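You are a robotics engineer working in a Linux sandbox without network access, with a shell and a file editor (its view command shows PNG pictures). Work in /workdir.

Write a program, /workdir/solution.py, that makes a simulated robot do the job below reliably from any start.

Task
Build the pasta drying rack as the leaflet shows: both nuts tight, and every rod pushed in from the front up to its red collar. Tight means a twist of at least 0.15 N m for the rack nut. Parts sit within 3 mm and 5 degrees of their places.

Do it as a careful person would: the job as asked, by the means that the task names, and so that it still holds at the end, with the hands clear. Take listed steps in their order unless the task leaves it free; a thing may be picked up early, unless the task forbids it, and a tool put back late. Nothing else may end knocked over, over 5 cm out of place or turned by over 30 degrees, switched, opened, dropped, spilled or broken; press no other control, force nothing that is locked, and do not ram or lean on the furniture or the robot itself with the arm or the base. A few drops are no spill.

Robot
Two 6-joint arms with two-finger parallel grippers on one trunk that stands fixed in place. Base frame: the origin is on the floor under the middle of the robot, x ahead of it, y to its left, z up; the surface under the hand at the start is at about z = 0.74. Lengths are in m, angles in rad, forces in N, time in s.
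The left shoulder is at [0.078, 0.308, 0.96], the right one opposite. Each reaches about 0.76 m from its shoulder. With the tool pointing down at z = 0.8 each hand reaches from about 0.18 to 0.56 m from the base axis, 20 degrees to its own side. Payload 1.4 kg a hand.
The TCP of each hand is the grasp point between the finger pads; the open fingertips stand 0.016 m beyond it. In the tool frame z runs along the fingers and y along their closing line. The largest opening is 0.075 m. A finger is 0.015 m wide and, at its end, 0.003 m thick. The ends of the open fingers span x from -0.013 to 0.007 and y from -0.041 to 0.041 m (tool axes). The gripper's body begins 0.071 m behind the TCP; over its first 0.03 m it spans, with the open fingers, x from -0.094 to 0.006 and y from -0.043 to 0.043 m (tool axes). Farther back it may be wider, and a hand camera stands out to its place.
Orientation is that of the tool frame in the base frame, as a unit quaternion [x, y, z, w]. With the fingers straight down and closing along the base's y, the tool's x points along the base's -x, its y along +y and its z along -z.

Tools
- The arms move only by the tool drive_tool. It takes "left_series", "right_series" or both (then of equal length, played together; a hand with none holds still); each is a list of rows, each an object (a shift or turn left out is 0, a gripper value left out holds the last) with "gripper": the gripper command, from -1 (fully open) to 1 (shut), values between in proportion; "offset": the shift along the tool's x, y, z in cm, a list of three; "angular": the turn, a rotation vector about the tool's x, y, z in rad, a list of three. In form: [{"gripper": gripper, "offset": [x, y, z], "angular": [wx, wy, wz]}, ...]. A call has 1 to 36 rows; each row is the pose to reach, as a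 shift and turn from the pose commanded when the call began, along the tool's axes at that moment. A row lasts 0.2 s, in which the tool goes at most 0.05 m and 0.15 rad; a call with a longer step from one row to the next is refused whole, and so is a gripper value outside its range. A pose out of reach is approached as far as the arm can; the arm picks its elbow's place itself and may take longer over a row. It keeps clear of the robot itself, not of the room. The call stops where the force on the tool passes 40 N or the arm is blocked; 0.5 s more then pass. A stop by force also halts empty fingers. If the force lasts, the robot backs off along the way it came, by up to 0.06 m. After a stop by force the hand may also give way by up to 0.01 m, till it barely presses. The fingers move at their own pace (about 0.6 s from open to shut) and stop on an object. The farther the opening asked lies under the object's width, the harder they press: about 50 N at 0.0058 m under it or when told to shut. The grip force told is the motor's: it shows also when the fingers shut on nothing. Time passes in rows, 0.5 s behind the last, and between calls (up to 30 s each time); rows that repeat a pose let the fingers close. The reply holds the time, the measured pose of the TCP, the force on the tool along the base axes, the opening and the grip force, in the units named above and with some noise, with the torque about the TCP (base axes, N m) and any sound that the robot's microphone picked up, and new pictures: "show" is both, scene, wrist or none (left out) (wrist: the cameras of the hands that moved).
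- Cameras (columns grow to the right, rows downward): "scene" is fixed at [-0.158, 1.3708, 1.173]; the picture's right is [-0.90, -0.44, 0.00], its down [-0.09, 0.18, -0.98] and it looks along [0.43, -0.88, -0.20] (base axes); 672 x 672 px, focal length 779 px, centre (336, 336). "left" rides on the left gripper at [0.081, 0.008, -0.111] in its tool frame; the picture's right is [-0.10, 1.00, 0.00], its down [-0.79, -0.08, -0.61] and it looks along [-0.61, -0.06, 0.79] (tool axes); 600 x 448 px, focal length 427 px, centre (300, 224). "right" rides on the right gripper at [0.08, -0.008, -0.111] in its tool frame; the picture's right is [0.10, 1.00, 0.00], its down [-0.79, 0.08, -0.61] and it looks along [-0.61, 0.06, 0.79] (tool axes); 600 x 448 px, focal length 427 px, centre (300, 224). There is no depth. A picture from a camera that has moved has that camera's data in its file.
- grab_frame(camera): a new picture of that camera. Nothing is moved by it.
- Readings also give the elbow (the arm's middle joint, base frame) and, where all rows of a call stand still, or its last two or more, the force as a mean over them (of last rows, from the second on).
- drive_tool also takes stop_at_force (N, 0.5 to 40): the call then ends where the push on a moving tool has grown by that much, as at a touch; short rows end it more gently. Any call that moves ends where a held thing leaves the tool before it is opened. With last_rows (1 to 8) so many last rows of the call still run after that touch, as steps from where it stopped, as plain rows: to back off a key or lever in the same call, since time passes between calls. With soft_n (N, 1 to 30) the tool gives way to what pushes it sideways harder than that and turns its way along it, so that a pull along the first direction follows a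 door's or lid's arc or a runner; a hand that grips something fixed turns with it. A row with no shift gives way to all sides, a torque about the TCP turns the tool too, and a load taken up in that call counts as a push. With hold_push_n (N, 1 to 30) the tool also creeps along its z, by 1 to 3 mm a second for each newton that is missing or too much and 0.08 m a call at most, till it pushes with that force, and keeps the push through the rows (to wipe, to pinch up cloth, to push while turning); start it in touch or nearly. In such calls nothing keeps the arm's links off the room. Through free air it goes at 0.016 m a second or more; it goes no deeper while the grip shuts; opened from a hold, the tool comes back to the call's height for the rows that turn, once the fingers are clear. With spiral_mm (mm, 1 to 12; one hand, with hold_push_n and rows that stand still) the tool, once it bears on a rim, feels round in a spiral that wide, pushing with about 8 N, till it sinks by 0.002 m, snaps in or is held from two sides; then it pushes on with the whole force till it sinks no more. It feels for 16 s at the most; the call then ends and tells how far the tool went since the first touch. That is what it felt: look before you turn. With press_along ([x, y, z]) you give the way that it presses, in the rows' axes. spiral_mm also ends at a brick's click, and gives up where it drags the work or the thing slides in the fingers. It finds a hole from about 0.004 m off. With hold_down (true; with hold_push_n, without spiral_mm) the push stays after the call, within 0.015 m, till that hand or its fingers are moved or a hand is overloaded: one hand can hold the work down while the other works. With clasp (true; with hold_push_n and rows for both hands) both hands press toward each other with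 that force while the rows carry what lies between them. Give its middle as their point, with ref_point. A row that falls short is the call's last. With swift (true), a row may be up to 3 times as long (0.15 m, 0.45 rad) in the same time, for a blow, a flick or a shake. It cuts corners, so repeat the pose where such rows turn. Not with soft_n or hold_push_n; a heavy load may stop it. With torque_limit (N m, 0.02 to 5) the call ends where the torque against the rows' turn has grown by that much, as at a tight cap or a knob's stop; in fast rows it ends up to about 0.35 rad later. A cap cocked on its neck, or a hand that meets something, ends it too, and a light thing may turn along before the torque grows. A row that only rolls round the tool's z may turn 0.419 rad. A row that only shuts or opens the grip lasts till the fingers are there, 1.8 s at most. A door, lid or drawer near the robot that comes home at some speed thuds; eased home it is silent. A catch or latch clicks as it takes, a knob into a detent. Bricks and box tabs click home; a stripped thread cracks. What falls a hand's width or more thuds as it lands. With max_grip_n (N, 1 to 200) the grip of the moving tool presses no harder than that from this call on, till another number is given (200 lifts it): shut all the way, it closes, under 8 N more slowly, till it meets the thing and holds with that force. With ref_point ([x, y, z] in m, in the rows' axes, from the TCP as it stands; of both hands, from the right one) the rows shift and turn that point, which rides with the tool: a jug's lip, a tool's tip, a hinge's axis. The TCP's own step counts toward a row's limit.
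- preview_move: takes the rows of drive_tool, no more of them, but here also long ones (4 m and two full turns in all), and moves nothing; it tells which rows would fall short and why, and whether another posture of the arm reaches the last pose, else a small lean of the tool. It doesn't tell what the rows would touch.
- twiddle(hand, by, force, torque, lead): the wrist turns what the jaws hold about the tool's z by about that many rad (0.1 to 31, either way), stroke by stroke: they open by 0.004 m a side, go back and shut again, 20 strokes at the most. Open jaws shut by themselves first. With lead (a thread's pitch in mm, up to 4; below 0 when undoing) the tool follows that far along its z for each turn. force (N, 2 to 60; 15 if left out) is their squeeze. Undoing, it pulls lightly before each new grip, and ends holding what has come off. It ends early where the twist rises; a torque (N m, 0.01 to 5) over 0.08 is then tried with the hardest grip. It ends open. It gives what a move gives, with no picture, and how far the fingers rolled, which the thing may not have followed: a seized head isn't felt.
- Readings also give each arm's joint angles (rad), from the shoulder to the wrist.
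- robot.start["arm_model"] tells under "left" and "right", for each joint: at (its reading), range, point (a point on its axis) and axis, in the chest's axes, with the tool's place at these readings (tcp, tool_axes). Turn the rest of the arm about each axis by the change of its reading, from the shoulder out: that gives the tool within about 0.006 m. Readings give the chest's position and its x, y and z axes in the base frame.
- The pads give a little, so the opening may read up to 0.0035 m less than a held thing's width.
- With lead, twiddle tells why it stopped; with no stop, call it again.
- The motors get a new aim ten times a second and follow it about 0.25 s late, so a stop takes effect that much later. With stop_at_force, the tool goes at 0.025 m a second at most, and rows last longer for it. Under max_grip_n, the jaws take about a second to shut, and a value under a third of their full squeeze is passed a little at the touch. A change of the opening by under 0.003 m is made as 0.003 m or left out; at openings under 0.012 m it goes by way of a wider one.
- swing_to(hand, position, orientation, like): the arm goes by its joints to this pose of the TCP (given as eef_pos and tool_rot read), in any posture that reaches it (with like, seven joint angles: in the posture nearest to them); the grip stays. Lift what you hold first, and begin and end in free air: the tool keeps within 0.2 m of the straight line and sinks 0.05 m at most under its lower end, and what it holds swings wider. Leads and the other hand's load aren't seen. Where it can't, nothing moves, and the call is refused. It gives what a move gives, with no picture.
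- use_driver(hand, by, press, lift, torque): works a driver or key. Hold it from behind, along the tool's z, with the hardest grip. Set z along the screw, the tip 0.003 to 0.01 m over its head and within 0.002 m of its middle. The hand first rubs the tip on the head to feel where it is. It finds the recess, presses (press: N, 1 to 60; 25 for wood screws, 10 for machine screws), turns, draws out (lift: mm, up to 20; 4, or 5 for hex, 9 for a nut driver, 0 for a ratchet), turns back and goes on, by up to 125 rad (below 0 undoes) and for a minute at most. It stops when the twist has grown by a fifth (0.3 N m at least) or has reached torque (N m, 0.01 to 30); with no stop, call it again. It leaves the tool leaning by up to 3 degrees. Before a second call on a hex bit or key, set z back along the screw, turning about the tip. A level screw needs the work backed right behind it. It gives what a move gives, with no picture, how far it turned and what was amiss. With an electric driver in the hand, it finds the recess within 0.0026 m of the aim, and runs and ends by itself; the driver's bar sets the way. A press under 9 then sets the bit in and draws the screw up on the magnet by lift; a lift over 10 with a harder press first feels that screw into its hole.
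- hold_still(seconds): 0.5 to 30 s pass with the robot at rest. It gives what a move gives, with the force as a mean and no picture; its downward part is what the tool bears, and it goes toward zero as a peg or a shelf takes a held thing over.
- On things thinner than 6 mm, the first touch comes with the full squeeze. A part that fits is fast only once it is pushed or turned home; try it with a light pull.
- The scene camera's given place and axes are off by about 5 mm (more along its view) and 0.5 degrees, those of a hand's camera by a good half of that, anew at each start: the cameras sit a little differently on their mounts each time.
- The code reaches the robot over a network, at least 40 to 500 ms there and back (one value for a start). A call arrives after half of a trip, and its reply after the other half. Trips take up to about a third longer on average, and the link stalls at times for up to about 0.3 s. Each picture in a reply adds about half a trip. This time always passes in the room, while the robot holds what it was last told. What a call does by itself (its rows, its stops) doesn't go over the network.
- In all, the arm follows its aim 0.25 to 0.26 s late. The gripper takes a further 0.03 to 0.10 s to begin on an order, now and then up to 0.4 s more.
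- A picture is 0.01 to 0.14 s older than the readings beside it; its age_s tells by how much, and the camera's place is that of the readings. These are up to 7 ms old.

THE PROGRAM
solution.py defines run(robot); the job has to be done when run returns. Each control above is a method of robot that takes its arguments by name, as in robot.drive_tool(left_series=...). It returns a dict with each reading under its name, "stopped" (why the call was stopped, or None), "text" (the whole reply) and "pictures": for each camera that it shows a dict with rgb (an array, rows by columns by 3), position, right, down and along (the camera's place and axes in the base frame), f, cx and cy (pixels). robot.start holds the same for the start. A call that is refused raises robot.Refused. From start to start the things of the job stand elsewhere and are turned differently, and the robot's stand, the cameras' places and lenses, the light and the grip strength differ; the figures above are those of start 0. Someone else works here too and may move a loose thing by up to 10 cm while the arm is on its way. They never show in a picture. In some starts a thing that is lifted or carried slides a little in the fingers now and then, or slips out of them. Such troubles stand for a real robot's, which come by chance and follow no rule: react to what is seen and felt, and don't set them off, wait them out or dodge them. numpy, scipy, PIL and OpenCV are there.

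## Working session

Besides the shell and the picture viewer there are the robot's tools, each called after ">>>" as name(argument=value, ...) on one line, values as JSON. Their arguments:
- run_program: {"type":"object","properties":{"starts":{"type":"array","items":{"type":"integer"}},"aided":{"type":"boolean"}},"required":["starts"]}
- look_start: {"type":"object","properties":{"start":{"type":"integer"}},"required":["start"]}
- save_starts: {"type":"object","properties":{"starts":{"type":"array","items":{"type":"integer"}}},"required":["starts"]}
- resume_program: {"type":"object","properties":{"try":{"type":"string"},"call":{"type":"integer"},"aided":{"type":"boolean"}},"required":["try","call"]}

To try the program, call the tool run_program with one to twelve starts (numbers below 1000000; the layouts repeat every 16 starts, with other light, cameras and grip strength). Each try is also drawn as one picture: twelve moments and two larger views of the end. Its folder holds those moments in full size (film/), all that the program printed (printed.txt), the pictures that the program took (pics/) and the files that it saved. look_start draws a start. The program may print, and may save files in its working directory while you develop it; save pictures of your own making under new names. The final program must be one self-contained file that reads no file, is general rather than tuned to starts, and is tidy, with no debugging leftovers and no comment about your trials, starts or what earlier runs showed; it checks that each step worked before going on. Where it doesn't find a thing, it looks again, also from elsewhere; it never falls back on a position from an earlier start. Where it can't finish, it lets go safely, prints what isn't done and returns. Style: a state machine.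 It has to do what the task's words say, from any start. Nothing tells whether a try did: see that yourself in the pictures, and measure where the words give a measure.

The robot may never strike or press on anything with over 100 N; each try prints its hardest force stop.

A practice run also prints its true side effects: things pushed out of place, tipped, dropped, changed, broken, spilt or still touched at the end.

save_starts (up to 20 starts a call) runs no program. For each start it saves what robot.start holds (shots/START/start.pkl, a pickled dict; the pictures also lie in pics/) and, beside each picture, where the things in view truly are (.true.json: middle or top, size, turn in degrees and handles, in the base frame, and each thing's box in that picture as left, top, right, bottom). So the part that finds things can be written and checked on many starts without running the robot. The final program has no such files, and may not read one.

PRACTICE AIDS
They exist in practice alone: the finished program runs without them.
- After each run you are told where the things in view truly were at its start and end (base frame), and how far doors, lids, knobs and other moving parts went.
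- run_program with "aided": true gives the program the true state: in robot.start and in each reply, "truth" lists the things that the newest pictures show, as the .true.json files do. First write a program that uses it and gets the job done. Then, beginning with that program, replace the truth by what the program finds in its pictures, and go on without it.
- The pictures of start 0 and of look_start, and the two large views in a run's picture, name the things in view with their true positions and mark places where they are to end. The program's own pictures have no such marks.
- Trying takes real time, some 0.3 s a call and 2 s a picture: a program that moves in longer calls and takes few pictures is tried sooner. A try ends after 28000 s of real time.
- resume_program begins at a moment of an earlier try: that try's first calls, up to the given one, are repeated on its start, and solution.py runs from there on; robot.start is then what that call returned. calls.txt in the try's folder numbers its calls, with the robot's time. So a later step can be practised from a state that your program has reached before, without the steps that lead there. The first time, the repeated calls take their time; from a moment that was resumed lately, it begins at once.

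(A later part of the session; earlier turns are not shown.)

>>> run_program(starts=[128,129,135,138,131,132,134,136,139,142,143,137], aided=true)

```text
start 128: the program ran to its end; ended at 469 s after 212 calls; force stops 0; side effects: none; picture: runs/039_start128/film.png
truly, at the start (base frame, m): rack base middle [0.381, -0.014, 0.754], turned 89.0 degrees; rack post middle [0.501, 0.163, 0.87], turned -69.0 degrees; rack post middle [0.567, -0.005, 0.87], turned -69.0 degrees; rack beam middle [0.259, 0.018, 0.752], turned -95.0 degrees; drying rod middle [0.492, 0.373, 0.759], turned -105.0 degrees; drying rod middle [0.483, 0.339, 0.759], turned -105.0 degrees; drying rod middle [0.475, 0.308, 0.759], turned -105.0 degrees; drying rod middle [0.466, 0.276, 0.759], turned -105.0 degrees; drying rod middle [0.433, -0.31, 0.759], turned -105.0 degrees; drying rod middle [0.425, -0.342, 0.759], turned -105.0 degrees; drying rod middle [0.416, -0.374, 0.759], turned -105.0 degrees; drying rod middle [0.407, -0.406, 0.759], turned -105.0 degrees; drying rod middle [0.398, -0.439, 0.759], turned -105.0 degrees; rack nut middle [0.253, 0.316, 0.75], turned -93.0 degrees; rack nut middle [0.246, -0.226, 0.75], turned -104.0 degrees; rod cradle middle [0.416, -0.374, 0.75], turned -105.0 degrees
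truly, at the end (base frame, m): rack base middle [0.381, -0.014, 0.754], turned 89.0 degrees; rack post middle [0.383, 0.172, 0.872], turned -1.0 degrees; rack post middle [0.379, -0.2, 0.872], turned -1.0 degrees; rack beam middle [0.259, 0.018, 0.752], turned -95.0 degrees; drying rod middle [0.492, 0.373, 0.759], turned -105.0 degrees; drying rod middle [0.483, 0.339, 0.759], turned -105.0 degrees; drying rod middle [0.475, 0.308, 0.759], turned -105.0 degrees; drying rod middle [0.466, 0.276, 0.759], turned -105.0 degrees; drying rod middle [0.433, -0.31, 0.759], turned -105.0 degrees; drying rod middle [0.425, -0.342, 0.759], turned -105.0 degrees; drying rod middle [0.416, -0.374, 0.759], turned -105.0 degrees; drying rod middle [0.407, -0.406, 0.759], turned -105.0 degrees; drying rod middle [0.398, -0.439, 0.759], turned -105.0 degrees; rack nut middle [0.253, 0.316, 0.75], turned -93.0 degrees; rack nut middle [0.246, -0.226, 0.75], turned -104.0 degrees; rod cradle middle [0.416, -0.374, 0.75], turned -105.0 degrees
POST: the post slipped out of the left hand
POST: the post slipped out of the right hand
Not done: 1 x beam, 2 x nut, 9 x rod

start 129: the program ran to its end; ended at 521 s after 229 calls; force stops 0; side effects: none; picture: runs/039_start129/film.png
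truly, at the start (base frame, m): rack base middle [0.381, 0.093, 0.754], turned -89.0 degrees; rack post middle [0.512, 0.266, 0.87], turned -83.0 degrees; rack post middle [0.533, 0.087, 0.87], turned -83.0 degrees; rack beam middle [0.247, 0.085, 0.752], turned -86.0 degrees; drying rod middle [0.349, 0.527, 0.759], turned -61.0 degrees; drying rod middle [0.366, 0.497, 0.759], turned -61.0 degrees; drying rod middle [0.382, 0.468, 0.759], turned -61.0 degrees; drying rod middle [0.398, 0.439, 0.759], turned -61.0 degrees; drying rod middle [0.428, -0.209, 0.759], turned -101.0 degrees; drying rod middle [0.421, -0.241, 0.759], turned -101.0 degrees; drying rod middle [0.415, -0.274, 0.759], turned -101.0 degrees; drying rod middle [0.408, -0.306, 0.759], turned -101.0 degrees; drying rod middle [0.402, -0.34, 0.759], turned -101.0 degrees; rack nut middle [0.214, 0.418, 0.75], turned 84.0 degrees; rack nut middle [0.211, -0.165, 0.75], turned -74.0 degrees; post rest middle [0.523, 0.176, 0.753], turned -83.0 degrees
truly, at the end (base frame, m): rack base middle [0.381, 0.093, 0.754], turned -89.0 degrees; rack post middle [0.377, 0.279, 0.872], turned -88.0 degrees; rack post middle [0.386, -0.093, 0.872], turned 92.0 degrees; rack beam middle [0.247, 0.085, 0.752], turned -86.0 degrees; drying rod middle [0.349, 0.527, 0.759], turned -61.0 degrees; drying rod middle [0.366, 0.497, 0.759], turned -61.0 degrees; drying rod middle [0.382, 0.468, 0.759], turned -61.0 degrees; drying rod middle [0.398, 0.439, 0.759], turned -61.0 degrees; drying rod middle [0.428, -0.209, 0.759], turned -101.0 degrees; drying rod middle [0.421, -0.241, 0.759], turned -101.0 degrees; drying rod middle [0.415, -0.274, 0.759], turned -101.0 degrees; drying rod middle [0.408, -0.306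, 0.759], turned -101.0 degrees; drying rod middle [0.402, -0.34, 0.759], turned -101.0 degrees; rack nut middle [0.214, 0.418, 0.75], turned 84.0 degrees; rack nut middle [0.211, -0.165, 0.75], turned -74.0 degrees; rod cradle middle [0.373, 0.483, 0.75], turned -61.0 degrees
POST: the post has shifted in the hand
POST: the post slipped out of the left hand
Not done: 1 x beam, 2 x nut, 9 x rod

start 135: the program ran to its end; ended at 586 s after 222 calls; force stops 0; side effects: none; picture: runs/039_start135/film.png
truly, at the start (base frame, m): rack base middle [0.377, -0.053, 0.754], turned -101.0 degrees; rack post middle [0.52, 0.04, 0.87], turned -90.0 degrees; rack post middle [0.52, -0.14, 0.87], turned -90.0 degrees; rack beam middle [0.607, -0.143, 0.752], turned -83.0 degrees; drying rod middle [0.427, 0.342, 0.759], turned -82.0 degrees; drying rod middle [0.432, 0.308, 0.759], turned -82.0 degrees; drying rod middle [0.437, 0.275, 0.759], turned -82.0 degrees; drying rod middle [0.442, 0.242, 0.759], turned -82.0 degrees; drying rod middle [0.395, -0.351, 0.759], turned -91.0 degrees; drying rod middle [0.395, -0.384, 0.759], turned -91.0 degrees; drying rod middle [0.394, -0.417, 0.759], turned -91.0 degrees; drying rod middle [0.393, -0.45, 0.759], turned -91.0 degrees; drying rod middle [0.393, -0.484, 0.759], turned -91.0 degrees; rack nut middle [0.23, 0.258, 0.75], turned -68.0 degrees; rack nut middle [0.218, -0.356, 0.75], turned -121.0 degrees; rod cradle middle [0.435, 0.292, 0.75], turned -82.0 degrees
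truly, at the end (base frame, m): rack base middle [0.377, -0.053, 0.754], turned -101.0 degrees; rack post middle [0.411, 0.13, 0.872], turned -11.0 degrees; rack post middle [0.342, -0.235, 0.872], turned 169.0 degrees; rack beam middle [0.608, -0.143, 0.752], turned -83.0 degrees; drying rod middle [0.427, 0.342, 0.759], turned -82.0 degrees; drying rod middle [0.432, 0.308, 0.759], turned -82.0 degrees; drying rod middle [0.437, 0.275, 0.759], turned -82.0 degrees; drying rod middle [0.442, 0.242, 0.759], turned -82.0 degrees; drying rod middle [0.396, -0.354, 0.759], turned -93.0 degrees; drying rod middle [0.395, -0.386, 0.759], turned -93.0 degrees; drying rod middle [0.393, -0.419, 0.759], turned -93.0 degrees; drying rod middle [0.392, -0.452, 0.759], turned -92.0 degrees; drying rod middle [0.391, -0.486, 0.759], turned -92.0 degrees; rack nut middle [0.23, 0.258, 0.75], turned -68.0 degrees; rack nut middle [0.218, -0.356, 0.75], turned -121.0 degrees; rod cradle middle [0.393, -0.42, 0.75], turned -92.0 degrees
POST: the post slipped out of the left hand
POST: the post slipped out of the right hand
POST: the post slipped out of the right hand
Not done: 1 x beam, 2 x nut, 9 x rod

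start 138: the program ran to its end; ended at 600 s after 317 calls; force stops 0; side effects: none; picture: runs/039_start138/film.png
truly, at the start (base frame, m): rack base middle [0.474, 0.03, 0.754], turned -89.0 degrees; rack post middle [0.643, 0.094, 0.87], turned -100.0 degrees; rack post middle [0.611, -0.084, 0.87], turned -100.0 degrees; rack beam middle [0.373, -0.021, 0.752], turned -91.0 degrees; drying rod middle [0.532, 0.418, 0.759], turned -89.0 degrees; drying rod middle [0.533, 0.384, 0.759], turned -89.0 degrees; drying rod middle [0.534, 0.351, 0.759], turned -89.0 degrees; drying rod middle [0.534, 0.318, 0.759], turned -89.0 degrees; drying rod middle [0.584, -0.284, 0.759], turned -101.0 degrees; drying rod middle [0.578, -0.316, 0.759], turned -101.0 degrees; drying rod middle [0.571, -0.349, 0.759], turned -101.0 degrees; drying rod middle [0.565, -0.381, 0.759], turned -101.0 degrees; drying rod middle [0.559, -0.415, 0.759], turned -101.0 degrees; rack nut middle [0.375, 0.22, 0.75], turned 28.0 degrees; rack nut middle [0.375, -0.291, 0.75], turned 158.0 degrees; post rest middle [0.627, 0.005, 0.753], turned -100.0 degrees
truly, at the end (base frame, m): rack base middle [0.474, 0.03, 0.754], turned -89.0 degrees; rack post middle [0.469, 0.216, 0.872], turned -89.0 degrees; rack post middle [0.479, -0.156, 0.872], turned -88.0 degrees; rack beam middle [0.373, -0.021, 0.752], turned -91.0 degrees; drying rod middle [0.532, 0.418, 0.759], turned -89.0 degrees; drying rod middle [0.533, 0.384, 0.759], turned -89.0 degrees; drying rod middle [0.534, 0.351, 0.759], turned -89.0 degrees; drying rod middle [0.534, 0.318, 0.759], turned -89.0 degrees; drying rod middle [0.584, -0.284, 0.759], turned -101.0 degrees; drying rod middle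 [0.578, -0.316, 0.759], turned -101.0 degrees; drying rod middle [0.571, -0.349, 0.759], turned -101.0 degrees; drying rod middle [0.565, -0.381, 0.759], turned -101.0 degrees; drying rod middle [0.559, -0.415, 0.759], turned -101.0 degrees; rack nut middle [0.375, 0.22, 0.75], turned 28.0 degrees; rack nut middle [0.375, -0.291, 0.75], turned 158.0 degrees; rod cradle middle [0.533, 0.368, 0.75], turned -89.0 degrees
POST: the post slipped out of the left hand
POST: the post slipped out of the right hand
Not done: 1 x beam, 2 x nut, 9 x rod

start 131: the program ran to its end; ended at 387 s after 150 calls; force stops 0; side effects: none; picture: runs/039_start131/film.png
truly, at the start (base frame, m): rack base middle [0.475, 0.031, 0.754], turned -89.0 degrees; rack post middle [0.674, 0.164, 0.87], turned -108.0 degrees; rack post middle [0.62, -0.007, 0.87], turned -108.0 degrees; rack beam middle [0.368, 0.031, 0.752], turned -85.0 degrees; drying rod middle [0.548, 0.418, 0.759], turned -90.0 degrees; drying rod middle [0.548, 0.384, 0.759], turned -90.0 degrees; drying rod middle [0.548, 0.351, 0.759], turned -90.0 degrees; drying rod middle [0.548, 0.318, 0.759], turned -90.0 degrees; drying rod middle [0.487, -0.255, 0.759], turned -82.0 degrees; drying rod middle [0.492, -0.288, 0.759], turned -82.0 degrees; drying rod middle [0.496, -0.321, 0.759], turned -82.0 degrees; drying rod middle [0.501, -0.353, 0.759], turned -82.0 degrees; drying rod middle [0.505, -0.387, 0.759], turned -82.0 degrees; rack nut middle [0.329, 0.3, 0.75], turned -79.0 degrees; rack nut middle [0.313, -0.265, 0.75], turned -97.0 degrees; rod cradle middle [0.496, -0.321, 0.75], turned -82.0 degrees
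truly, at the end (base frame, m): rack base middle [0.475, 0.031, 0.754], turned -89.0 degrees; rack post middle [0.473, 0.217, 0.872], turned -89.0 degrees; rack post middle [0.713, 0.036, 0.753], turned -43.0 degrees; rack beam middle [0.368, 0.031, 0.752], turned -85.0 degrees; drying rod middle [0.548, 0.418, 0.759], turned -90.0 degrees; drying rod middle [0.548, 0.384, 0.759], turned -90.0 degrees; drying rod middle [0.548, 0.351, 0.759], turned -90.0 degrees; drying rod middle [0.548, 0.318, 0.759], turned -90.0 degrees; drying rod middle [0.487, -0.255, 0.759], turned -82.0 degrees; drying rod middle [0.492, -0.288, 0.759], turned -82.0 degrees; drying rod middle [0.496, -0.321, 0.759], turned -82.0 degrees; drying rod middle [0.501, -0.353, 0.759], turned -82.0 degrees; drying rod middle [0.505, -0.387, 0.759], turned -82.0 degrees; rack nut middle [0.329, 0.3, 0.75], turned -79.0 degrees; rack nut middle [0.313, -0.265, 0.75], turned -97.0 degrees; rod cradle middle [0.496, -0.321, 0.75], turned -82.0 degrees
POST: the post slipped out of the right hand
POST: the post is out of reach
POST: the post is out of reach
POST: the post is out of reach
POST: the post is out of reach
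POST: the post is out of reach
POST: the post is out of reach
POST: the post is out of reach
POST: the post is out of reach
POST: the post is out of reach
POST: the post is out of reach
Not done: 1 x post, 1 x beam, 2 x nut, 9 x rod

start 132: the program ran to its end; ended at 1966 s after 1376 calls; force stops 0; side effects: rack post0 is still touched; picture: runs/039_start132/film.png
truly, at the start (base frame, m): rack base middle [0.47, 0.021, 0.754], turned -85.0 degrees; rack post middle [0.682, 0.083, 0.87], turned -113.0 degrees; rack post middle [0.611, -0.083, 0.87], turned -113.0 degrees; rack beam middle [0.323, 0.028, 0.752], turned 95.0 degrees; drying rod middle [0.522, 0.4, 0.759], turned -94.0 degrees; drying rod middle [0.52, 0.366, 0.759], turned -94.0 degrees; drying rod middle [0.518, 0.333, 0.759], turned -94.0 degrees; drying rod middle [0.515, 0.3, 0.759], turned -94.0 degrees; drying rod middle [0.474, -0.314, 0.759], turned -91.0 degrees; drying rod middle [0.474, -0.347, 0.759], turned -91.0 degrees; drying rod middle [0.473, -0.38, 0.759], turned -91.0 degrees; drying rod middle [0.472, -0.413, 0.759], turned -91.0 degrees; drying rod middle [0.471, -0.447, 0.759], turned -91.0 degrees; rack nut middle [0.344, 0.312, 0.75], turned -88.0 degrees; rack nut middle [0.389, -0.234, 0.75], turned 46.0 degrees; rod cradle middle [0.519, 0.35, 0.75], turned -94.0 degrees
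truly, at the end (base frame, m): rack base middle [0.47, 0.021, 0.754], turned -85.0 degrees; rack post middle [0.45, 0.207, 0.899], turned -85.0 degrees; rack post middle [0.611, -0.083, 0.87], turned -113.0 degrees; rack beam middle [0.323, 0.028, 0.752], turned 95.0 degrees; drying rod middle [0.522, 0.401, 0.759], turned -94.0 degrees; drying rod middle [0.519, 0.367, 0.759], turned -94.0 degrees; drying rod middle [0.518, 0.335, 0.759], turned -93.0 degrees; drying rod middle [0.515, 0.302, 0.759], turned -94.0 degrees; drying rod middle [0.474, -0.314, 0.759], turned -91.0 degrees; drying rod middle [0.474, -0.347, 0.759], turned -91.0 degrees; drying rod middle [0.473, -0.38, 0.759], turned -91.0 degrees; drying rod middle [0.472, -0.413, 0.759], turned -91.0 degrees; drying rod middle [0.471, -0.447, 0.759], turned -91.0 degrees; rack nut middle [0.344, 0.312, 0.75], turned -88.0 degrees; rack nut middle [0.389, -0.234, 0.75], turned 46.0 degrees; rod cradle middle [0.518, 0.351, 0.75], turned -94.0 degrees
POST: the post cannot be lined up
POST: the post cannot be lined up
RECOVER: the post slipped out of the left hand
POST: the post does not go into its place
POST: the post does not go into its place
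POST: the post does not go into its place
RECOVER: there is no room to lay the post down
POST: the post does not go into its place
POST: the post does not go into its place
RECOVER: there is no room to lay the post down
POST: the post does not go into its place
Not done: 2 x post, 1 x beam, 2 x nut, 9 x rod

start 134: the program ran to its end; ended at 473 s after 206 calls; force stops 0; side effects: none; picture: runs/039_start134/film.png
truly, at the start (base frame, m): rack base middle [0.395, 0.039, 0.754], turned -92.0 degrees; rack post middle [0.513, 0.151, 0.87], turned -88.0 degrees; rack post middle [0.519, -0.029, 0.87], turned -88.0 degrees; rack beam middle [0.263, 0.085, 0.752], turned -101.0 degrees; drying rod middle [0.367, 0.463, 0.759], turned -73.0 degrees; drying rod middle [0.377, 0.43, 0.759], turned -73.0 degrees; drying rod middle [0.387, 0.399, 0.759], turned -73.0 degrees; drying rod middle [0.397, 0.367, 0.759], turned -73.0 degrees; drying rod middle [0.415, -0.256, 0.759], turned -92.0 degrees; drying rod middle [0.414, -0.289, 0.759], turned -92.0 degrees; drying rod middle [0.413, -0.322, 0.759], turned -92.0 degrees; drying rod middle [0.412, -0.355, 0.759], turned -92.0 degrees; drying rod middle [0.411, -0.389, 0.759], turned -92.0 degrees; rack nut middle [0.227, 0.335, 0.75], turned -93.0 degrees; rack nut middle [0.279, -0.17, 0.75], turned -102.0 degrees; rod cradle middle [0.382, 0.415, 0.75], turned -73.0 degrees
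truly, at the end (base frame, m): rack base middle [0.395, 0.039, 0.754], turned -92.0 degrees; rack post middle [0.4, 0.224, 0.872], turned -92.0 degrees; rack post middle [0.389, -0.147, 0.872], turned 178.0 degrees; rack beam middle [0.263, 0.085, 0.752], turned -101.0 degrees; drying rod middle [0.367, 0.463, 0.759], turned -73.0 degrees; drying rod middle [0.377, 0.43, 0.759], turned -73.0 degrees; drying rod middle [0.387, 0.399, 0.759], turned -73.0 degrees; drying rod middle [0.397, 0.367, 0.759], turned -73.0 degrees; drying rod middle [0.415, -0.256, 0.759], turned -92.0 degrees; drying rod middle [0.414, -0.289, 0.759], turned -92.0 degrees; drying rod middle [0.413, -0.322, 0.759], turned -92.0 degrees; drying rod middle [0.412, -0.355, 0.759], turned -92.0 degrees; drying rod middle [0.411, -0.389, 0.759], turned -92.0 degrees; rack nut middle [0.227, 0.335, 0.75], turned -93.0 degrees; rack nut middle [0.279, -0.17, 0.75], turned -102.0 degrees; rod cradle middle [0.382, 0.415, 0.75], turned -73.0 degrees
POST: the post has shifted in the hand
POST: the post slipped out of the right hand
Not done: 1 x beam, 2 x nut, 9 x rod

start 136: the program ran to its end; ended at 450 s after 233 calls; force stops 0; side effects: none; picture: runs/039_start136/film.png
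truly, at the start (base frame, m): rack base middle [0.392, 0.006, 0.754], turned -86.0 degrees; rack post middle [0.542, 0.054, 0.87], turned -86.0 degrees; rack post middle [0.553, -0.126, 0.87], turned -86.0 degrees; rack beam middle [0.246, 0.007, 0.752], turned -90.0 degrees; drying rod middle [0.476, 0.424, 0.759], turned -84.0 degrees; drying rod middle [0.479, 0.39, 0.759], turned -84.0 degrees; drying rod middle [0.482, 0.357, 0.759], turned -84.0 degrees; drying rod middle [0.486, 0.325, 0.759], turned -84.0 degrees; drying rod middle [0.5, -0.274, 0.759], turned -107.0 degrees; drying rod middle [0.49, -0.306, 0.759], turned -107.0 degrees; drying rod middle [0.481, -0.337, 0.759], turned -107.0 degrees; drying rod middle [0.471, -0.369, 0.759], turned -107.0 degrees; drying rod middle [0.461, -0.402, 0.759], turned -107.0 degrees; rack nut middle [0.291, 0.293, 0.75], turned -115.0 degrees; rack nut middle [0.266, -0.25, 0.75], turned -114.0 degrees; rod cradle middle [0.481, 0.375, 0.75], turned -84.0 degrees
truly, at the end (base frame, m): rack base middle [0.392, 0.006, 0.754], turned -86.0 degrees; rack post middle [0.377, 0.192, 0.872], turned -176.0 degrees; rack post middle [0.406, -0.179, 0.872], turned 4.0 degrees; rack beam middle [0.246, 0.007, 0.752], turned -90.0 degrees; drying rod middle [0.476, 0.424, 0.759], turned -84.0 degrees; drying rod middle [0.479, 0.39, 0.759], turned -84.0 degrees; drying rod middle [0.482, 0.357, 0.759], turned -84.0 degrees; drying rod middle [0.486, 0.325, 0.759], turned -84.0 degrees; drying rod middle [0.5, -0.274, 0.759], turned -107.0 degrees; drying rod middle [0.49, -0.306, 0.759], turned -107.0 degrees; drying rod middle [0.481, -0.337, 0.759], turned -107.0 degrees; drying rod middle [0.471, -0.369, 0.759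], turned -107.0 degrees; drying rod middle [0.461, -0.402, 0.759], turned -107.0 degrees; rack nut middle [0.291, 0.293, 0.75], turned -115.0 degrees; rack nut middle [0.266, -0.25, 0.75], turned -114.0 degrees; rod cradle middle [0.481, 0.375, 0.75], turned -84.0 degrees
POST: the post slipped out of the right hand
Not done: 1 x beam, 2 x nut, 9 x rod

start 139: the program ran to its end; ended at 428 s after 202 calls; force stops 0; side effects: none; picture: runs/039_start139/film.png
truly, at the start (base frame, m): rack base middle [0.471, 0.001, 0.754], turned -88.0 degrees; rack post middle [0.679, 0.055, 0.87], turned -106.0 degrees; rack post middle [0.629, -0.118, 0.87], turned -106.0 degrees; rack beam middle [0.345, -0.023, 0.752], turned -98.0 degrees; drying rod middle [0.552, 0.382, 0.759], turned -103.0 degrees; drying rod middle [0.544, 0.349, 0.759], turned -103.0 degrees; drying rod middle [0.537, 0.316, 0.759], turned -103.0 degrees; drying rod middle [0.529, 0.284, 0.759], turned -103.0 degrees; drying rod middle [0.538, -0.284, 0.759], turned -71.0 degrees; drying rod middle [0.549, -0.315, 0.759], turned -71.0 degrees; drying rod middle [0.559, -0.347, 0.759], turned -71.0 degrees; drying rod middle [0.57, -0.378, 0.759], turned -71.0 degrees; drying rod middle [0.582, -0.41, 0.759], turned -71.0 degrees; rack nut middle [0.315, 0.245, 0.75], turned 73.0 degrees; rack nut middle [0.361, -0.328, 0.75], turned -60.0 degrees; rod cradle middle [0.541, 0.333, 0.75], turned -103.0 degrees
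truly, at the end (base frame, m): rack base middle [0.471, 0.001, 0.754], turned -88.0 degrees; rack post middle [0.463, 0.187, 0.872], turned -87.0 degrees; rack post middle [0.478, -0.185, 0.872], turned -88.0 degrees; rack beam middle [0.345, -0.023, 0.752], turned -98.0 degrees; drying rod middle [0.552, 0.382, 0.759], turned -103.0 degrees; drying rod middle [0.544, 0.349, 0.759], turned -103.0 degrees; drying rod middle [0.537, 0.316, 0.759], turned -103.0 degrees; drying rod middle [0.529, 0.284, 0.759], turned -103.0 degrees; drying rod middle [0.538, -0.284, 0.759], turned -71.0 degrees; drying rod middle [0.549, -0.315, 0.759], turned -71.0 degrees; drying rod middle [0.559, -0.347, 0.759], turned -71.0 degrees; drying rod middle [0.57, -0.378, 0.759], turned -71.0 degrees; drying rod middle [0.582, -0.41, 0.759], turned -71.0 degrees; rack nut middle [0.315, 0.245, 0.75], turned 73.0 degrees; rack nut middle [0.361, -0.328, 0.75], turned -60.0 degrees; rod cradle middle [0.541, 0.333, 0.75], turned -103.0 degrees
POST: the post has shifted in the hand
POST: the post slipped out of the right hand
Not done: 1 x beam, 2 x nut, 9 x rod

start 142: the program ran to its end; ended at 436 s after 206 calls; force stops 0; side effects: none; picture: runs/039_start142/film.png
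truly, at the start (base frame, m): rack base middle [0.498, 0.167, 0.754], turned -91.0 degrees; rack post middle [0.649, 0.161, 0.87], turned -96.0 degrees; rack post middle [0.631, -0.018, 0.87], turned -96.0 degrees; rack beam middle [0.337, 0.121, 0.752], turned -97.0 degrees; drying rod middle [0.541, 0.564, 0.759], turned -82.0 degrees; drying rod middle [0.545, 0.53, 0.759], turned -82.0 degrees; drying rod middle [0.55, 0.497, 0.759], turned -82.0 degrees; drying rod middle [0.554, 0.464, 0.759], turned -82.0 degrees; drying rod middle [0.574, -0.164, 0.759], turned -111.0 degrees; drying rod middle [0.562, -0.195, 0.759], turned -111.0 degrees; drying rod middle [0.55, -0.226, 0.759], turned -111.0 degrees; drying rod middle [0.538, -0.256, 0.759], turned -111.0 degrees; drying rod middle [0.526, -0.288, 0.759], turned -111.0 degrees; rack nut middle [0.386, 0.42, 0.75], turned -89.0 degrees; rack nut middle [0.41, -0.14, 0.75], turned -98.0 degrees; rod cradle middle [0.55, -0.226, 0.75], turned -111.0 degrees
truly, at the end (base frame, m): rack base middle [0.498, 0.135, 0.754], turned -92.0 degrees; rack post middle [0.504, 0.321, 0.872], turned -93.0 degrees; rack post middle [0.492, -0.051, 0.872], turned -92.0 degrees; rack beam middle [0.337, 0.121, 0.752], turned -97.0 degrees; drying rod middle [0.541, 0.564, 0.759], turned -82.0 degrees; drying rod middle [0.545, 0.53, 0.759], turned -82.0 degrees; drying rod middle [0.55, 0.497, 0.759], turned -82.0 degrees; drying rod middle [0.554, 0.464, 0.759], turned -82.0 degrees; drying rod middle [0.574, -0.164, 0.759], turned -111.0 degrees; drying rod middle [0.562, -0.195, 0.759], turned -111.0 degrees; drying rod middle [0.55, -0.226, 0.759], turned -111.0 degrees; drying rod middle [0.538, -0.256, 0.759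], turned -111.0 degrees; drying rod middle [0.526, -0.288, 0.759], turned -111.0 degrees; rack nut middle [0.386, 0.42, 0.75], turned -89.0 degrees; rack nut middle [0.41, -0.14, 0.75], turned -98.0 degrees; rod cradle middle [0.547, 0.514, 0.75], turned -82.0 degrees
POST: the post has shifted in the hand
POST: the post has shifted in the hand
Not done: 1 x beam, 2 x nut, 9 x rod

start 143: the program ran to its end; ended at 382 s after 181 calls; force stops 0; side effects: none; picture: runs/039_start143/film.png
truly, at the start (base frame, m): rack base middle [0.508, -0.013, 0.754], turned -89.0 degrees; rack post middle [0.616, 0.11, 0.87], turned -89.0 degrees; rack post middle [0.619, -0.07, 0.87], turned -89.0 degrees; rack beam middle [0.356, -0.005, 0.752], turned -95.0 degrees; drying rod middle [0.575, 0.41, 0.759], turned -104.0 degrees; drying rod middle [0.567, 0.377, 0.759], turned -104.0 degrees; drying rod middle [0.558, 0.345, 0.759], turned -104.0 degrees; drying rod middle [0.55, 0.313, 0.759], turned -104.0 degrees; drying rod middle [0.578, -0.313, 0.759], turned -100.0 degrees; drying rod middle [0.573, -0.346, 0.759], turned -100.0 degrees; drying rod middle [0.567, -0.378, 0.759], turned -100.0 degrees; drying rod middle [0.561, -0.411, 0.759], turned -100.0 degrees; drying rod middle [0.555, -0.445, 0.759], turned -100.0 degrees; rack nut middle [0.373, 0.258, 0.75], turned -109.0 degrees; rack nut middle [0.353, -0.294, 0.75], turned -152.0 degrees; rod cradle middle [0.563, 0.362, 0.75], turned -104.0 degrees
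truly, at the end (base frame, m): rack base middle [0.508, -0.013, 0.754], turned -89.0 degrees; rack post middle [0.504, 0.173, 0.872], turned -88.0 degrees; rack post middle [0.511, -0.2, 0.872], turned -89.0 degrees; rack beam middle [0.356, -0.005, 0.752], turned -95.0 degrees; drying rod middle [0.575, 0.41, 0.759], turned -104.0 degrees; drying rod middle [0.567, 0.377, 0.759], turned -104.0 degrees; drying rod middle [0.558, 0.345, 0.759], turned -104.0 degrees; drying rod middle [0.55, 0.313, 0.759], turned -104.0 degrees; drying rod middle [0.578, -0.313, 0.759], turned -100.0 degrees; drying rod middle [0.573, -0.346, 0.759], turned -100.0 degrees; drying rod middle [0.567, -0.378, 0.759], turned -100.0 degrees; drying rod middle [0.561, -0.411, 0.759], turned -100.0 degrees; drying rod middle [0.555, -0.445, 0.759], turned -100.0 degrees; rack nut middle [0.373, 0.258, 0.75], turned -109.0 degrees; rack nut middle [0.353, -0.294, 0.75], turned -152.0 degrees; rod cradle middle [0.567, -0.379, 0.75], turned -100.0 degrees
POST: the post has shifted in the hand
POST: the post has shifted in the hand
Not done: 1 x beam, 2 x nut, 9 x rod

start 137: the program ran to its end; ended at 531 s after 229 calls; force stops 0; side effects: none; picture: runs/039_start137/film.png
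truly, at the start (base frame, m): rack base middle [0.442, 0.152, 0.754], turned 94.0 degrees; rack post middle [0.648, 0.208, 0.87], turned -110.0 degrees; rack post middle [0.587, 0.039, 0.87], turned -110.0 degrees; rack beam middle [0.303, 0.15, 0.752], turned -91.0 degrees; drying rod middle [0.457, 0.555, 0.759], turned -80.0 degrees; drying rod middle [0.463, 0.521, 0.759], turned -80.0 degrees; drying rod middle [0.469, 0.489, 0.759], turned -80.0 degrees; drying rod middle [0.475, 0.457, 0.759], turned -80.0 degrees; drying rod middle [0.487, -0.14, 0.759], turned -101.0 degrees; drying rod middle [0.48, -0.173, 0.759], turned -101.0 degrees; drying rod middle [0.474, -0.205, 0.759], turned -101.0 degrees; drying rod middle [0.468, -0.238, 0.759], turned -101.0 degrees; drying rod middle [0.462, -0.271, 0.759], turned -101.0 degrees; rack nut middle [0.288, 0.45, 0.75], turned -78.0 degrees; rack nut middle [0.297, -0.151, 0.75], turned -102.0 degrees; rod cradle middle [0.474, -0.206, 0.75], turned -101.0 degrees
truly, at the end (base frame, m): rack base middle [0.442, 0.152, 0.754], turned 94.0 degrees; rack post middle [0.427, 0.337, 0.872], turned 94.0 degrees; rack post middle [0.456, -0.034, 0.872], turned 5.0 degrees; rack beam middle [0.303, 0.15, 0.752], turned -91.0 degrees; drying rod middle [0.457, 0.555, 0.759], turned -80.0 degrees; drying rod middle [0.463, 0.521, 0.759], turned -80.0 degrees; drying rod middle [0.469, 0.489, 0.759], turned -80.0 degrees; drying rod middle [0.475, 0.457, 0.759], turned -80.0 degrees; drying rod middle [0.487, -0.14, 0.759], turned -101.0 degrees; drying rod middle [0.48, -0.173, 0.759], turned -101.0 degrees; drying rod middle [0.474, -0.205, 0.759], turned -101.0 degrees; drying rod middle [0.468, -0.238, 0.759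], turned -101.0 degrees; drying rod middle [0.462, -0.271, 0.759], turned -101.0 degrees; rack nut middle [0.288, 0.45, 0.75], turned -78.0 degrees; rack nut middle [0.297, -0.151, 0.75], turned -102.0 degrees; rod cradle middle [0.466, 0.506, 0.75], turned -80.0 degrees
POST: the post slipped out of the left hand
POST: the post slipped out of the left hand
Not done: 1 x beam, 2 x nut, 9 x rod
```

```bash
cd /workdir; grep -v "^   feed\|^aim\|^admit" runs/039_start132/dbg.txt | awk '/===== POST/{f=1} f' | head -150 | cut -c1-170 | grep -v "pic .* scene\|^watch\|^doubts" | head -100
```

```text
===== POST call 39 t 61.4
pick post left cost 0.60 [  0.   0. 160.] 62.0
  pic 1 c42 left jump [-0.2 -0.2 -1.8] [ 0.08  0.18 -0.  ] 0.3s post:35/35/35
confirm post (35, 35, 35)
  pic 2 c44 left jump [ 0.1  0.  -0.1] [ 0.03 -0.01 -0.01] 0.1s post:35/35/35
confirm post (35, 35, 35)
grasp post left width 25.2 miss [0.1 0.8 0.1]
  pic 3 c49 left jump [-0. -0. -0.] [-0. -0.  0.] 0.3s post:19/19/19
      held post est-true [-0.3  0.5  2.8] true [0.681, 0.083, 0.896] -113.0 1 inhand [141.9  -0.3  75. ] [ 0.12  0.2  -0.13]
#### DROP post [480.3 197.8 821.3] call 50
  pic 4 c55 left jump [0. 0. 0.] [-0.  0. -0.] 0.4s post:16/23/23
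      held post est-true [-2.   0.5 41.7] true [0.46, 0.202, 0.89] -86.0 2 inhand [143.8   0.7  71.7] [0.05 0.55 0.12]
      held post est-true [-2.4  0.7 41.5] true [0.46, 0.202, 0.89] -86.0 2 inhand [144.    0.8  71.6] [-0.07  0.59  0.07]
  pic 6 c57 right jump [-0.2  0.2 -0. ] [ 0.   -0.08  0.01] 0.2s nut:8/8/8
      held post est-true [-2.4  0.6 41.4] true [0.46, 0.202, 0.89] -86.0 2 inhand [144.    0.8  71.6] [-0.07  0.59  0.07]
      held post est-true [-2.5  0.8 41.4] true [0.46, 0.202, 0.89] -86.0 2 inhand [144.    0.8  71.6] [-0.14  0.56  0.05]
  pic 8 c60 right jump [ 0.7 -0.2  0.3] [ 0.08  0.01 -0.02] 0.4s base:35/40/40 beam:15/32/36 post:29/29/63 nut:23/25/28
      held post est-true [-1.7  0.7 40.6] true [0.459, 0.202, 0.89] -86.0 2 inhand [144.2   0.7  71. ] [0.36 0.75 0.3 ]
  pic 9 c61 right jump [ 0. -0. -0.] [0.   0.01 0.01] 0.5s base:35/40/40 beam:14/32/36 post:29/29/63 nut:23/25/28
      held post est-true [-1.7  0.8 40.6] true [0.459, 0.202, 0.89] -86.0 2 inhand [144.1   0.8  71.2] [0.6  0.64 0.46]
      held post est-true [-1.8  0.8 40.6] true [0.459, 0.202, 0.89] -86.0 2 inhand [144.    0.7  71.1] [0.58 0.61 0.42]
  pic 11 c63 left jump [ 0. -0.  0.] [-0.   -0.01 -0.  ] 0.4s post:16/24/24
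      held post est-true [-2.6  0.6 41.5] true [0.459, 0.202, 0.89] -86.0 2 inhand [144.    0.9  71.1] [0.55 0.57 0.48]
  pic 12 c65 right jump [-0.1 -0.1 -0.3] [-0.05  0.06  0.06] 0.3s base:32/37/38 beam:27/36/36 post:27/27/61 nut:25/27/30
      held post est-true [-2.   0.6 40.5] true [0.459, 0.202, 0.89] -86.0 2 inhand [144.    0.8  71.2] [0.62 0.53 0.52]
  pic 13 c67 right jump [0.1 0.3 0.5] [ 0.05 -0.02 -0.  ] 0.4s base:58/67/68 beam:43/45/51 post:12/13/31 nut:19/20/22
      held post est-true [-2.2  0.3 40.6] true [0.459, 0.202, 0.89] -86.0 2 inhand [144.    0.7  71.1] [0.85 0.55 0.59]
   [call 71 drive_tool t=151.6] stopped=stopped in row 2 (left hand): the arm was blocked; the commanded pose is now the measured one |  | []
   [call 74 drive_tool t=155.4] stopped=stopped in row 2 (left hand): the arm was blocked; the commanded pose is now the measured one |  | []
  pic 14 c75 right jump [ 0.  -0.1 -0.1] [-0.01 -0.   -0.02] 0.5s base:57/66/68 beam:43/44/51 post:0/6/6 nut:18/20/22
      held post est-true [ 9.6 -2.3 40.1] true [0.471, 0.2, 0.89] -84.0 2 inhand [144.2   0.7  71.2] [0.82 0.55 0.58]
line up post 47.3
   [call 78 drive_tool t=160.9] stopped=stopped in row 2 (left hand): the arm was blocked; the commanded pose is now the measured one |  | []
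   [call 81 drive_tool t=164.5] stopped=stopped in row 2 (left hand): the arm was blocked; the commanded pose is now the measured one |  | []
  pic 15 c83 right jump [ 0.1 -0.1 -0.1] [ 0.01 -0.   -0.01] 0.4s base:57/66/68 beam:45/46/51 post:1/16/36 nut:19/21/23
      held post est-true [ 5.8 -2.6 35.8] true [0.472, 0.199, 0.89] -84.0 1 inhand [144.2   0.7  71.3] [0.81 0.55 0.57]
      held post est-true [ 5.7 -2.5 35.8] true [0.472, 0.199, 0.89] -84.0 1 inhand [144.2   0.7  71.2] [0.81 0.54 0.56]
  pic 17 c85 left jump [-0. -0.  0.] [-0. -0. -0.] 0.3s post:10/20/24
      held post est-true [ 5.  -2.1 36.5] true [0.472, 0.199, 0.89] -84.0 1 inhand [144.2   0.8  71.3] [0.79 0.53 0.62]
recovered post [-19.9   1.8 -28.6] [0.9  7.52 0.03] (122, 146, 180) from (23, 93, 150)
line up post 21.1
  pic 18 c93 right jump [ 0.  -0.1 -0.1] [ 0.01  0.01 -0.  ] 0.4s base:60/67/68 beam:42/43/51 post:19/19/36 nut:19/20/22
      held post est-true [-1.4  0.3  9.8] true [0.458, 0.203, 0.89] -85.0 2 inhand [176.9   6.7  64.9] [-0.26  7.24  2.07]
line up post 7.9
  pic 19 c101 right jump [ 0.  -0.1 -0.1] [0. 0. 0.] 0.4s base:59/66/68 beam:41/42/51 post:4/21/36 nut:19/20/22
      held post est-true [-2.4  0.4  8.9] true [0.458, 0.203, 0.89] -84.0 2 inhand [176.9   6.7  64.9] [-0.27  7.25  2.07]
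      held post est-true [-2.2 -0.4  9.1] true [0.458, 0.203, 0.89] -84.0 2 inhand [176.8   5.9  65.1] [-0.12  7.16  1.84]
  pic 21 c103 left jump [-0.   0.1  0. ] [-0.01 -0.   -0.01] 0.3s post:17/23/23
      held post est-true [-2.9 -0.1  9.8] true [0.458, 0.203, 0.89] -84.0 2 inhand [176.9   6.3  65.1] [-0.22  7.14  1.97]
recovered post [ 3.2  0.5 -9.3] [ 0.23 -0.86  0.06] (144, 153, 166) from (96, 126, 161)
line up post 9.1
!!!!! SETBACK POST the post cannot be lined up call 103
===== RECOVER call 103 t 188.2
  pic 22 c109 left jump [-0.  0.  0.] [-0.  0. -0.] 0.2s post:21/21/21
      held post est-true [-3.1 -1.5  0.5] true [0.452, 0.203, 0.89] -85.0 3 inhand [185.7   7.   73.2] [-0.31  5.85  2.14]
      held post est-true [-2.  -1.3  0.7] true [0.452, 0.203, 0.89] -85.0 3 inhand [184.6   7.   75.7] [-0.33  4.93  2.1 ]
===== POST call 110 t 206.8
  pic 24 c112 left jump [-0.  0.  0.] [0. 0. 0.] 0.2s post:21/21/21
      held post est-true [-0.6 -0.6  2.3] true [0.441, 0.209, 0.903] -85.0 4 inhand [184.4   6.9  76.1] [-0.33  4.83  2.1 ]
      held post est-true [-1.3 -0.7  1.3] true [0.442, 0.209, 0.904] -85.0 4 inhand [184.1   6.8  76.7] [-0.29  4.6   2.06]
  pic 26 c115 right jump [ 0.3 -0.2  0.2] [ 0.   -0.05 -0.08] 0.3s base:47/57/57 beam:19/30/33 post:53/54/68 nut:25/25/26
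      held post est-true [-0.7 -0.4  0.4] true [0.442, 0.208, 0.905] -85.0 4 inhand [184.5   6.3  76.1] [-0.13  4.83  2.01]
  pic 27 c117 right jump [0.1 0.1 0. ] [ 0.   -0.03  0.01] 0.3s base:32/34/35 beam:10/15/16 post:44/46/63 nut:22/24/27
      held post est-true [-0.5 -0.5  0.7] true [0.442, 0.208, 0.905] -85.0 4 inhand [184.5   6.4  76.1] [-0.2   4.82  1.98]
  pic 28 c118 right jump [ 0.   0.1 -0. ] [ 0.   -0.    0.01] 0.4s base:32/35/35 beam:10/14/16 post:44/45/63 nut:22/24/27
      held post est-true [-0.4 -0.5  0.7] true [0.442, 0.208, 0.905] -85.0 4 inhand [184.5   6.4  76.2] [-0.22  4.81  1.97]
      held post est-true [-1.5 -0.2  0.7] true [0.443, 0.208, 0.905] -85.0 4 inhand [184.4   6.6  76.2] [-0.31  4.74  1.98]
  pic 30 c120 left jump [-0. -0. -0.] [-0.  0. -0.] 0.1s post:21/21/21
      held post est-true [-1.7 -0.1  1.8] true [0.443, 0.208, 0.905] -85.0 4 inhand [184.3   6.7  76.2] [-0.33  4.75  2.  ]
  pic 31 c122 right jump [-0.1  0.3  0.1] [0.04 0.01 0.05] 0.3s base:67/76/76 beam:37/41/41 post:44/45/52 nut:21/21/22
      held post est-true [-0.8 -0.7  0.7] true [0.443, 0.208, 0.906] -85.0 3 inhand [184.4   6.5  76.1] [-0.16  4.76  2.04]
  pic 32 c130 right jump [ 0.1 -0.  -0. ] [-0.01 -0.01  0.  ] 0.2s base:58/64/64 beam:35/39/41 post:2/32/37 nut:21/21/23
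      held post est-true [ 8.7 -0.7 -1.7] true [0.442, 0.207, 0.894] -85.0 7 inhand [184.4   6.5  76.1] [-0.18  4.76  2.03]
      held post est-true [ 8.5 -0.6 -1.8] true [0.442, 0.207, 0.894] -85.0 7 inhand [184.4   6.6  76.1] [-0.2   4.76  2.02]
  pic 34 c132 left jump [0.1 0.  0. ] [ 0. -0.  0.] 0.1s post:13/16/21
      held post est-true [ 8.1 -0.5 -0.8] true [0.442, 0.207, 0.894] -85.0 7 inhand [184.5   6.4  76. ] [-0.19  4.74  1.98]
recovered post [-19.6   0.6   2.4] [ 0.18  5.98 -0.09] (134, 136, 154) from (35, 107, 150)
line up post 25.1
  pic 35 c140 right jump [-0. -0.  0.] [-0.01  0.   -0.01] 0.5s base:61/66/66 beam:34/39/40 post:0/32/37 nut:23/23/24
      held post est-true [ 7.3  0.5 -0.8] true [0.446, 0.206, 0.896] -84.0 5 inhand [189.7   8.9  57.9] [-0.53 10.49  2.67]
      held post est-true [ 7.9  0.8 -0.9] true [0.445, 0.206, 0.896] -84.0 5 inhand [189.7   9.2  58. ] [-0.62 10.34  2.69]
  pic 37 c142 left jump [ 0.2 -0.  -0. ] [-0.01 -0.02 -0.01] 0.2s post:21/23/23
      held post est-true [6.8 0.8 1.8] true [0.445, 0.206, 0.896] -84.0 5 inhand [188.2   9.1  57.1] [-0.62 10.24  2.67]
recovered post [-17.6  -1.7   0.1] [-0.54  5.74 -0.13] (134, 141, 155) from (41, 116, 151)
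line up post 18.8
  pic 38 c150 right jump [ 0.1 -0.1  0. ] [-0.   -0.01 -0.01] 0.5s base:60/67/67 beam:34/39/40 post:2/31/37 nut:23/23/24
      held post est-true [ 7.   1.2 -0.7] true [0.444, 0.206, 0.896] -84.0 6 inhand [193.1   9.3  39.8] [-0.66 16.09  2.73]
      held post est-true [ 6.7  1.5 -0.8] true [0.444, 0.206, 0.896] -84.0 6 inhand [193.1   9.5  40.1] [-0.76 15.88  2.75]
  pic 40 c152 left jump [ 0.1 -0.  -0.2] [ 0.01  0.02 -0.  ] 0.2s post:20/23/23
      held post est-true [5.7 1.3 1. ] true [0.444, 0.206, 0.896] -84.0 6 inhand [192.1   8.4  39.7] [-0.73 15.75  2.44]
recovered post [-16.4  -3.2   0. ] [-1.03  5.15 -0.38] (136, 138, 155) from (46, 116, 152)
line up post 20.9
  pic 41 c160 right jump [ 0.  -0.1  0. ] [-0.   -0.01 -0.01] 0.7s base:58/65/65 beam:33/38/39 post:6/31/37 nut:21/21/24
      held post est-true [11.   3.8  3. ] true [0.44, 0.203, 0.89] -75.0 8 inhand [195.8   6.9  24.4] [-0.32 20.76  2.05]
      held post est-true [10.9  4.   2.9] true [0.44, 0.203, 0.89] -75.0 8 inhand [195.8   7.   24.6] [-0.36 20.63  2.05]
  pic 43 c162 left jump [-0.  0.  0.] [ 0. -0.  0.] 0.7s post:8/15/23
      held post est-true [10.   3.8  3.9] true [0.44, 0.203, 0.89] -75.0 8 inhand [195.8   6.7  24.5] [-0.38 20.68  1.98]
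recovered post [-21.9  -5.7  -2.4] [-1.33  6.43  0.18] (114, 129, 177) from (26, 106, 151)
line up post 27.4
!!!!! SETBACK POST the post cannot be lined up call 162
```

```bash
cd /workdir; ls; ls runs | tail -15; wc -l src/*.py; cat dev/build.sh; cat dev/final.py
```

```text
__pycache__
dev
pics
runs
shots
solution.py
src
start0
038_start138
038_start139
038_start141
039_start128
039_start129
039_start131
039_start132
039_start134
039_start135
039_start136
039_start137
039_start138
039_start139
039_start142
039_start143
   158 src/10_base.py
   247 src/20_vision.py
   330 src/30_arm.py
   363 src/40_world.py
   237 src/50_space.py
   600 src/60_skills.py
   625 src/70_job.py
  2560 total
#!/bin/bash
# build.sh final | dev [extra files]
cd /workdir
if [ "$1" = final ]; then python3 dev/final.py solution.py; else shift; cat src/*.py dev/devwrap.py "$@" > solution.py; fi
python3 -m py_compile solution.py && wc -l solution.py
"""strip the dbg lines, and lint a little"""
import ast, glob, re, sys, builtins
text = ''.join(open(f).read() for f in sorted(glob.glob('/workdir/src/*.py')))
text = ''.join(l for l in text.splitlines(True) if not re.match(r'\s*dbg\(', l))
assert not re.search(r'\b(dbg|mm|dg|dump_job)\(', text)
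open(sys.argv[1], 'w').write(text)
tree = ast.parse(text)
for f in ast.walk(tree):
    if isinstance(f, ast.FunctionDef):
        stores = {n.id for n in ast.walk(f) if isinstance(n, ast.Name) and isinstance(n.ctx, ast.Store)} | {a.arg for a in f.args.args}
        loads = {n.id for n in ast.walk(f) if isinstance(n, ast.Name) and isinstance(n.ctx, ast.Load)}
        if stores - loads - {'_', 'self'}: print('unused in', f.name, stores - loads - {'_', 'self'})
names = [n.name for n in ast.walk(tree) if isinstance(n, (ast.FunctionDef, ast.ClassDef))]
names += [n.id for s in tree.body if isinstance(s, ast.Assign) for n in ast.walk(s) if isinstance(n, ast.Name) and isinstance(n.ctx, ast.Store)]
names += [n.attr for n in ast.walk(tree) if isinstance(n, ast.Attribute) and isinstance(n.ctx, ast.Store)]
for n in set(names):
    if len(re.findall(r'\b%s\b' % n, text)) < 2 and not n.startswith('__'): print('never used', n)
long = [(i + 1, len(l)) for i, l in enumerate(text.splitlines()) if len(l) > 120]
print(len(text.splitlines()), 'lines; over 120:', long)
```

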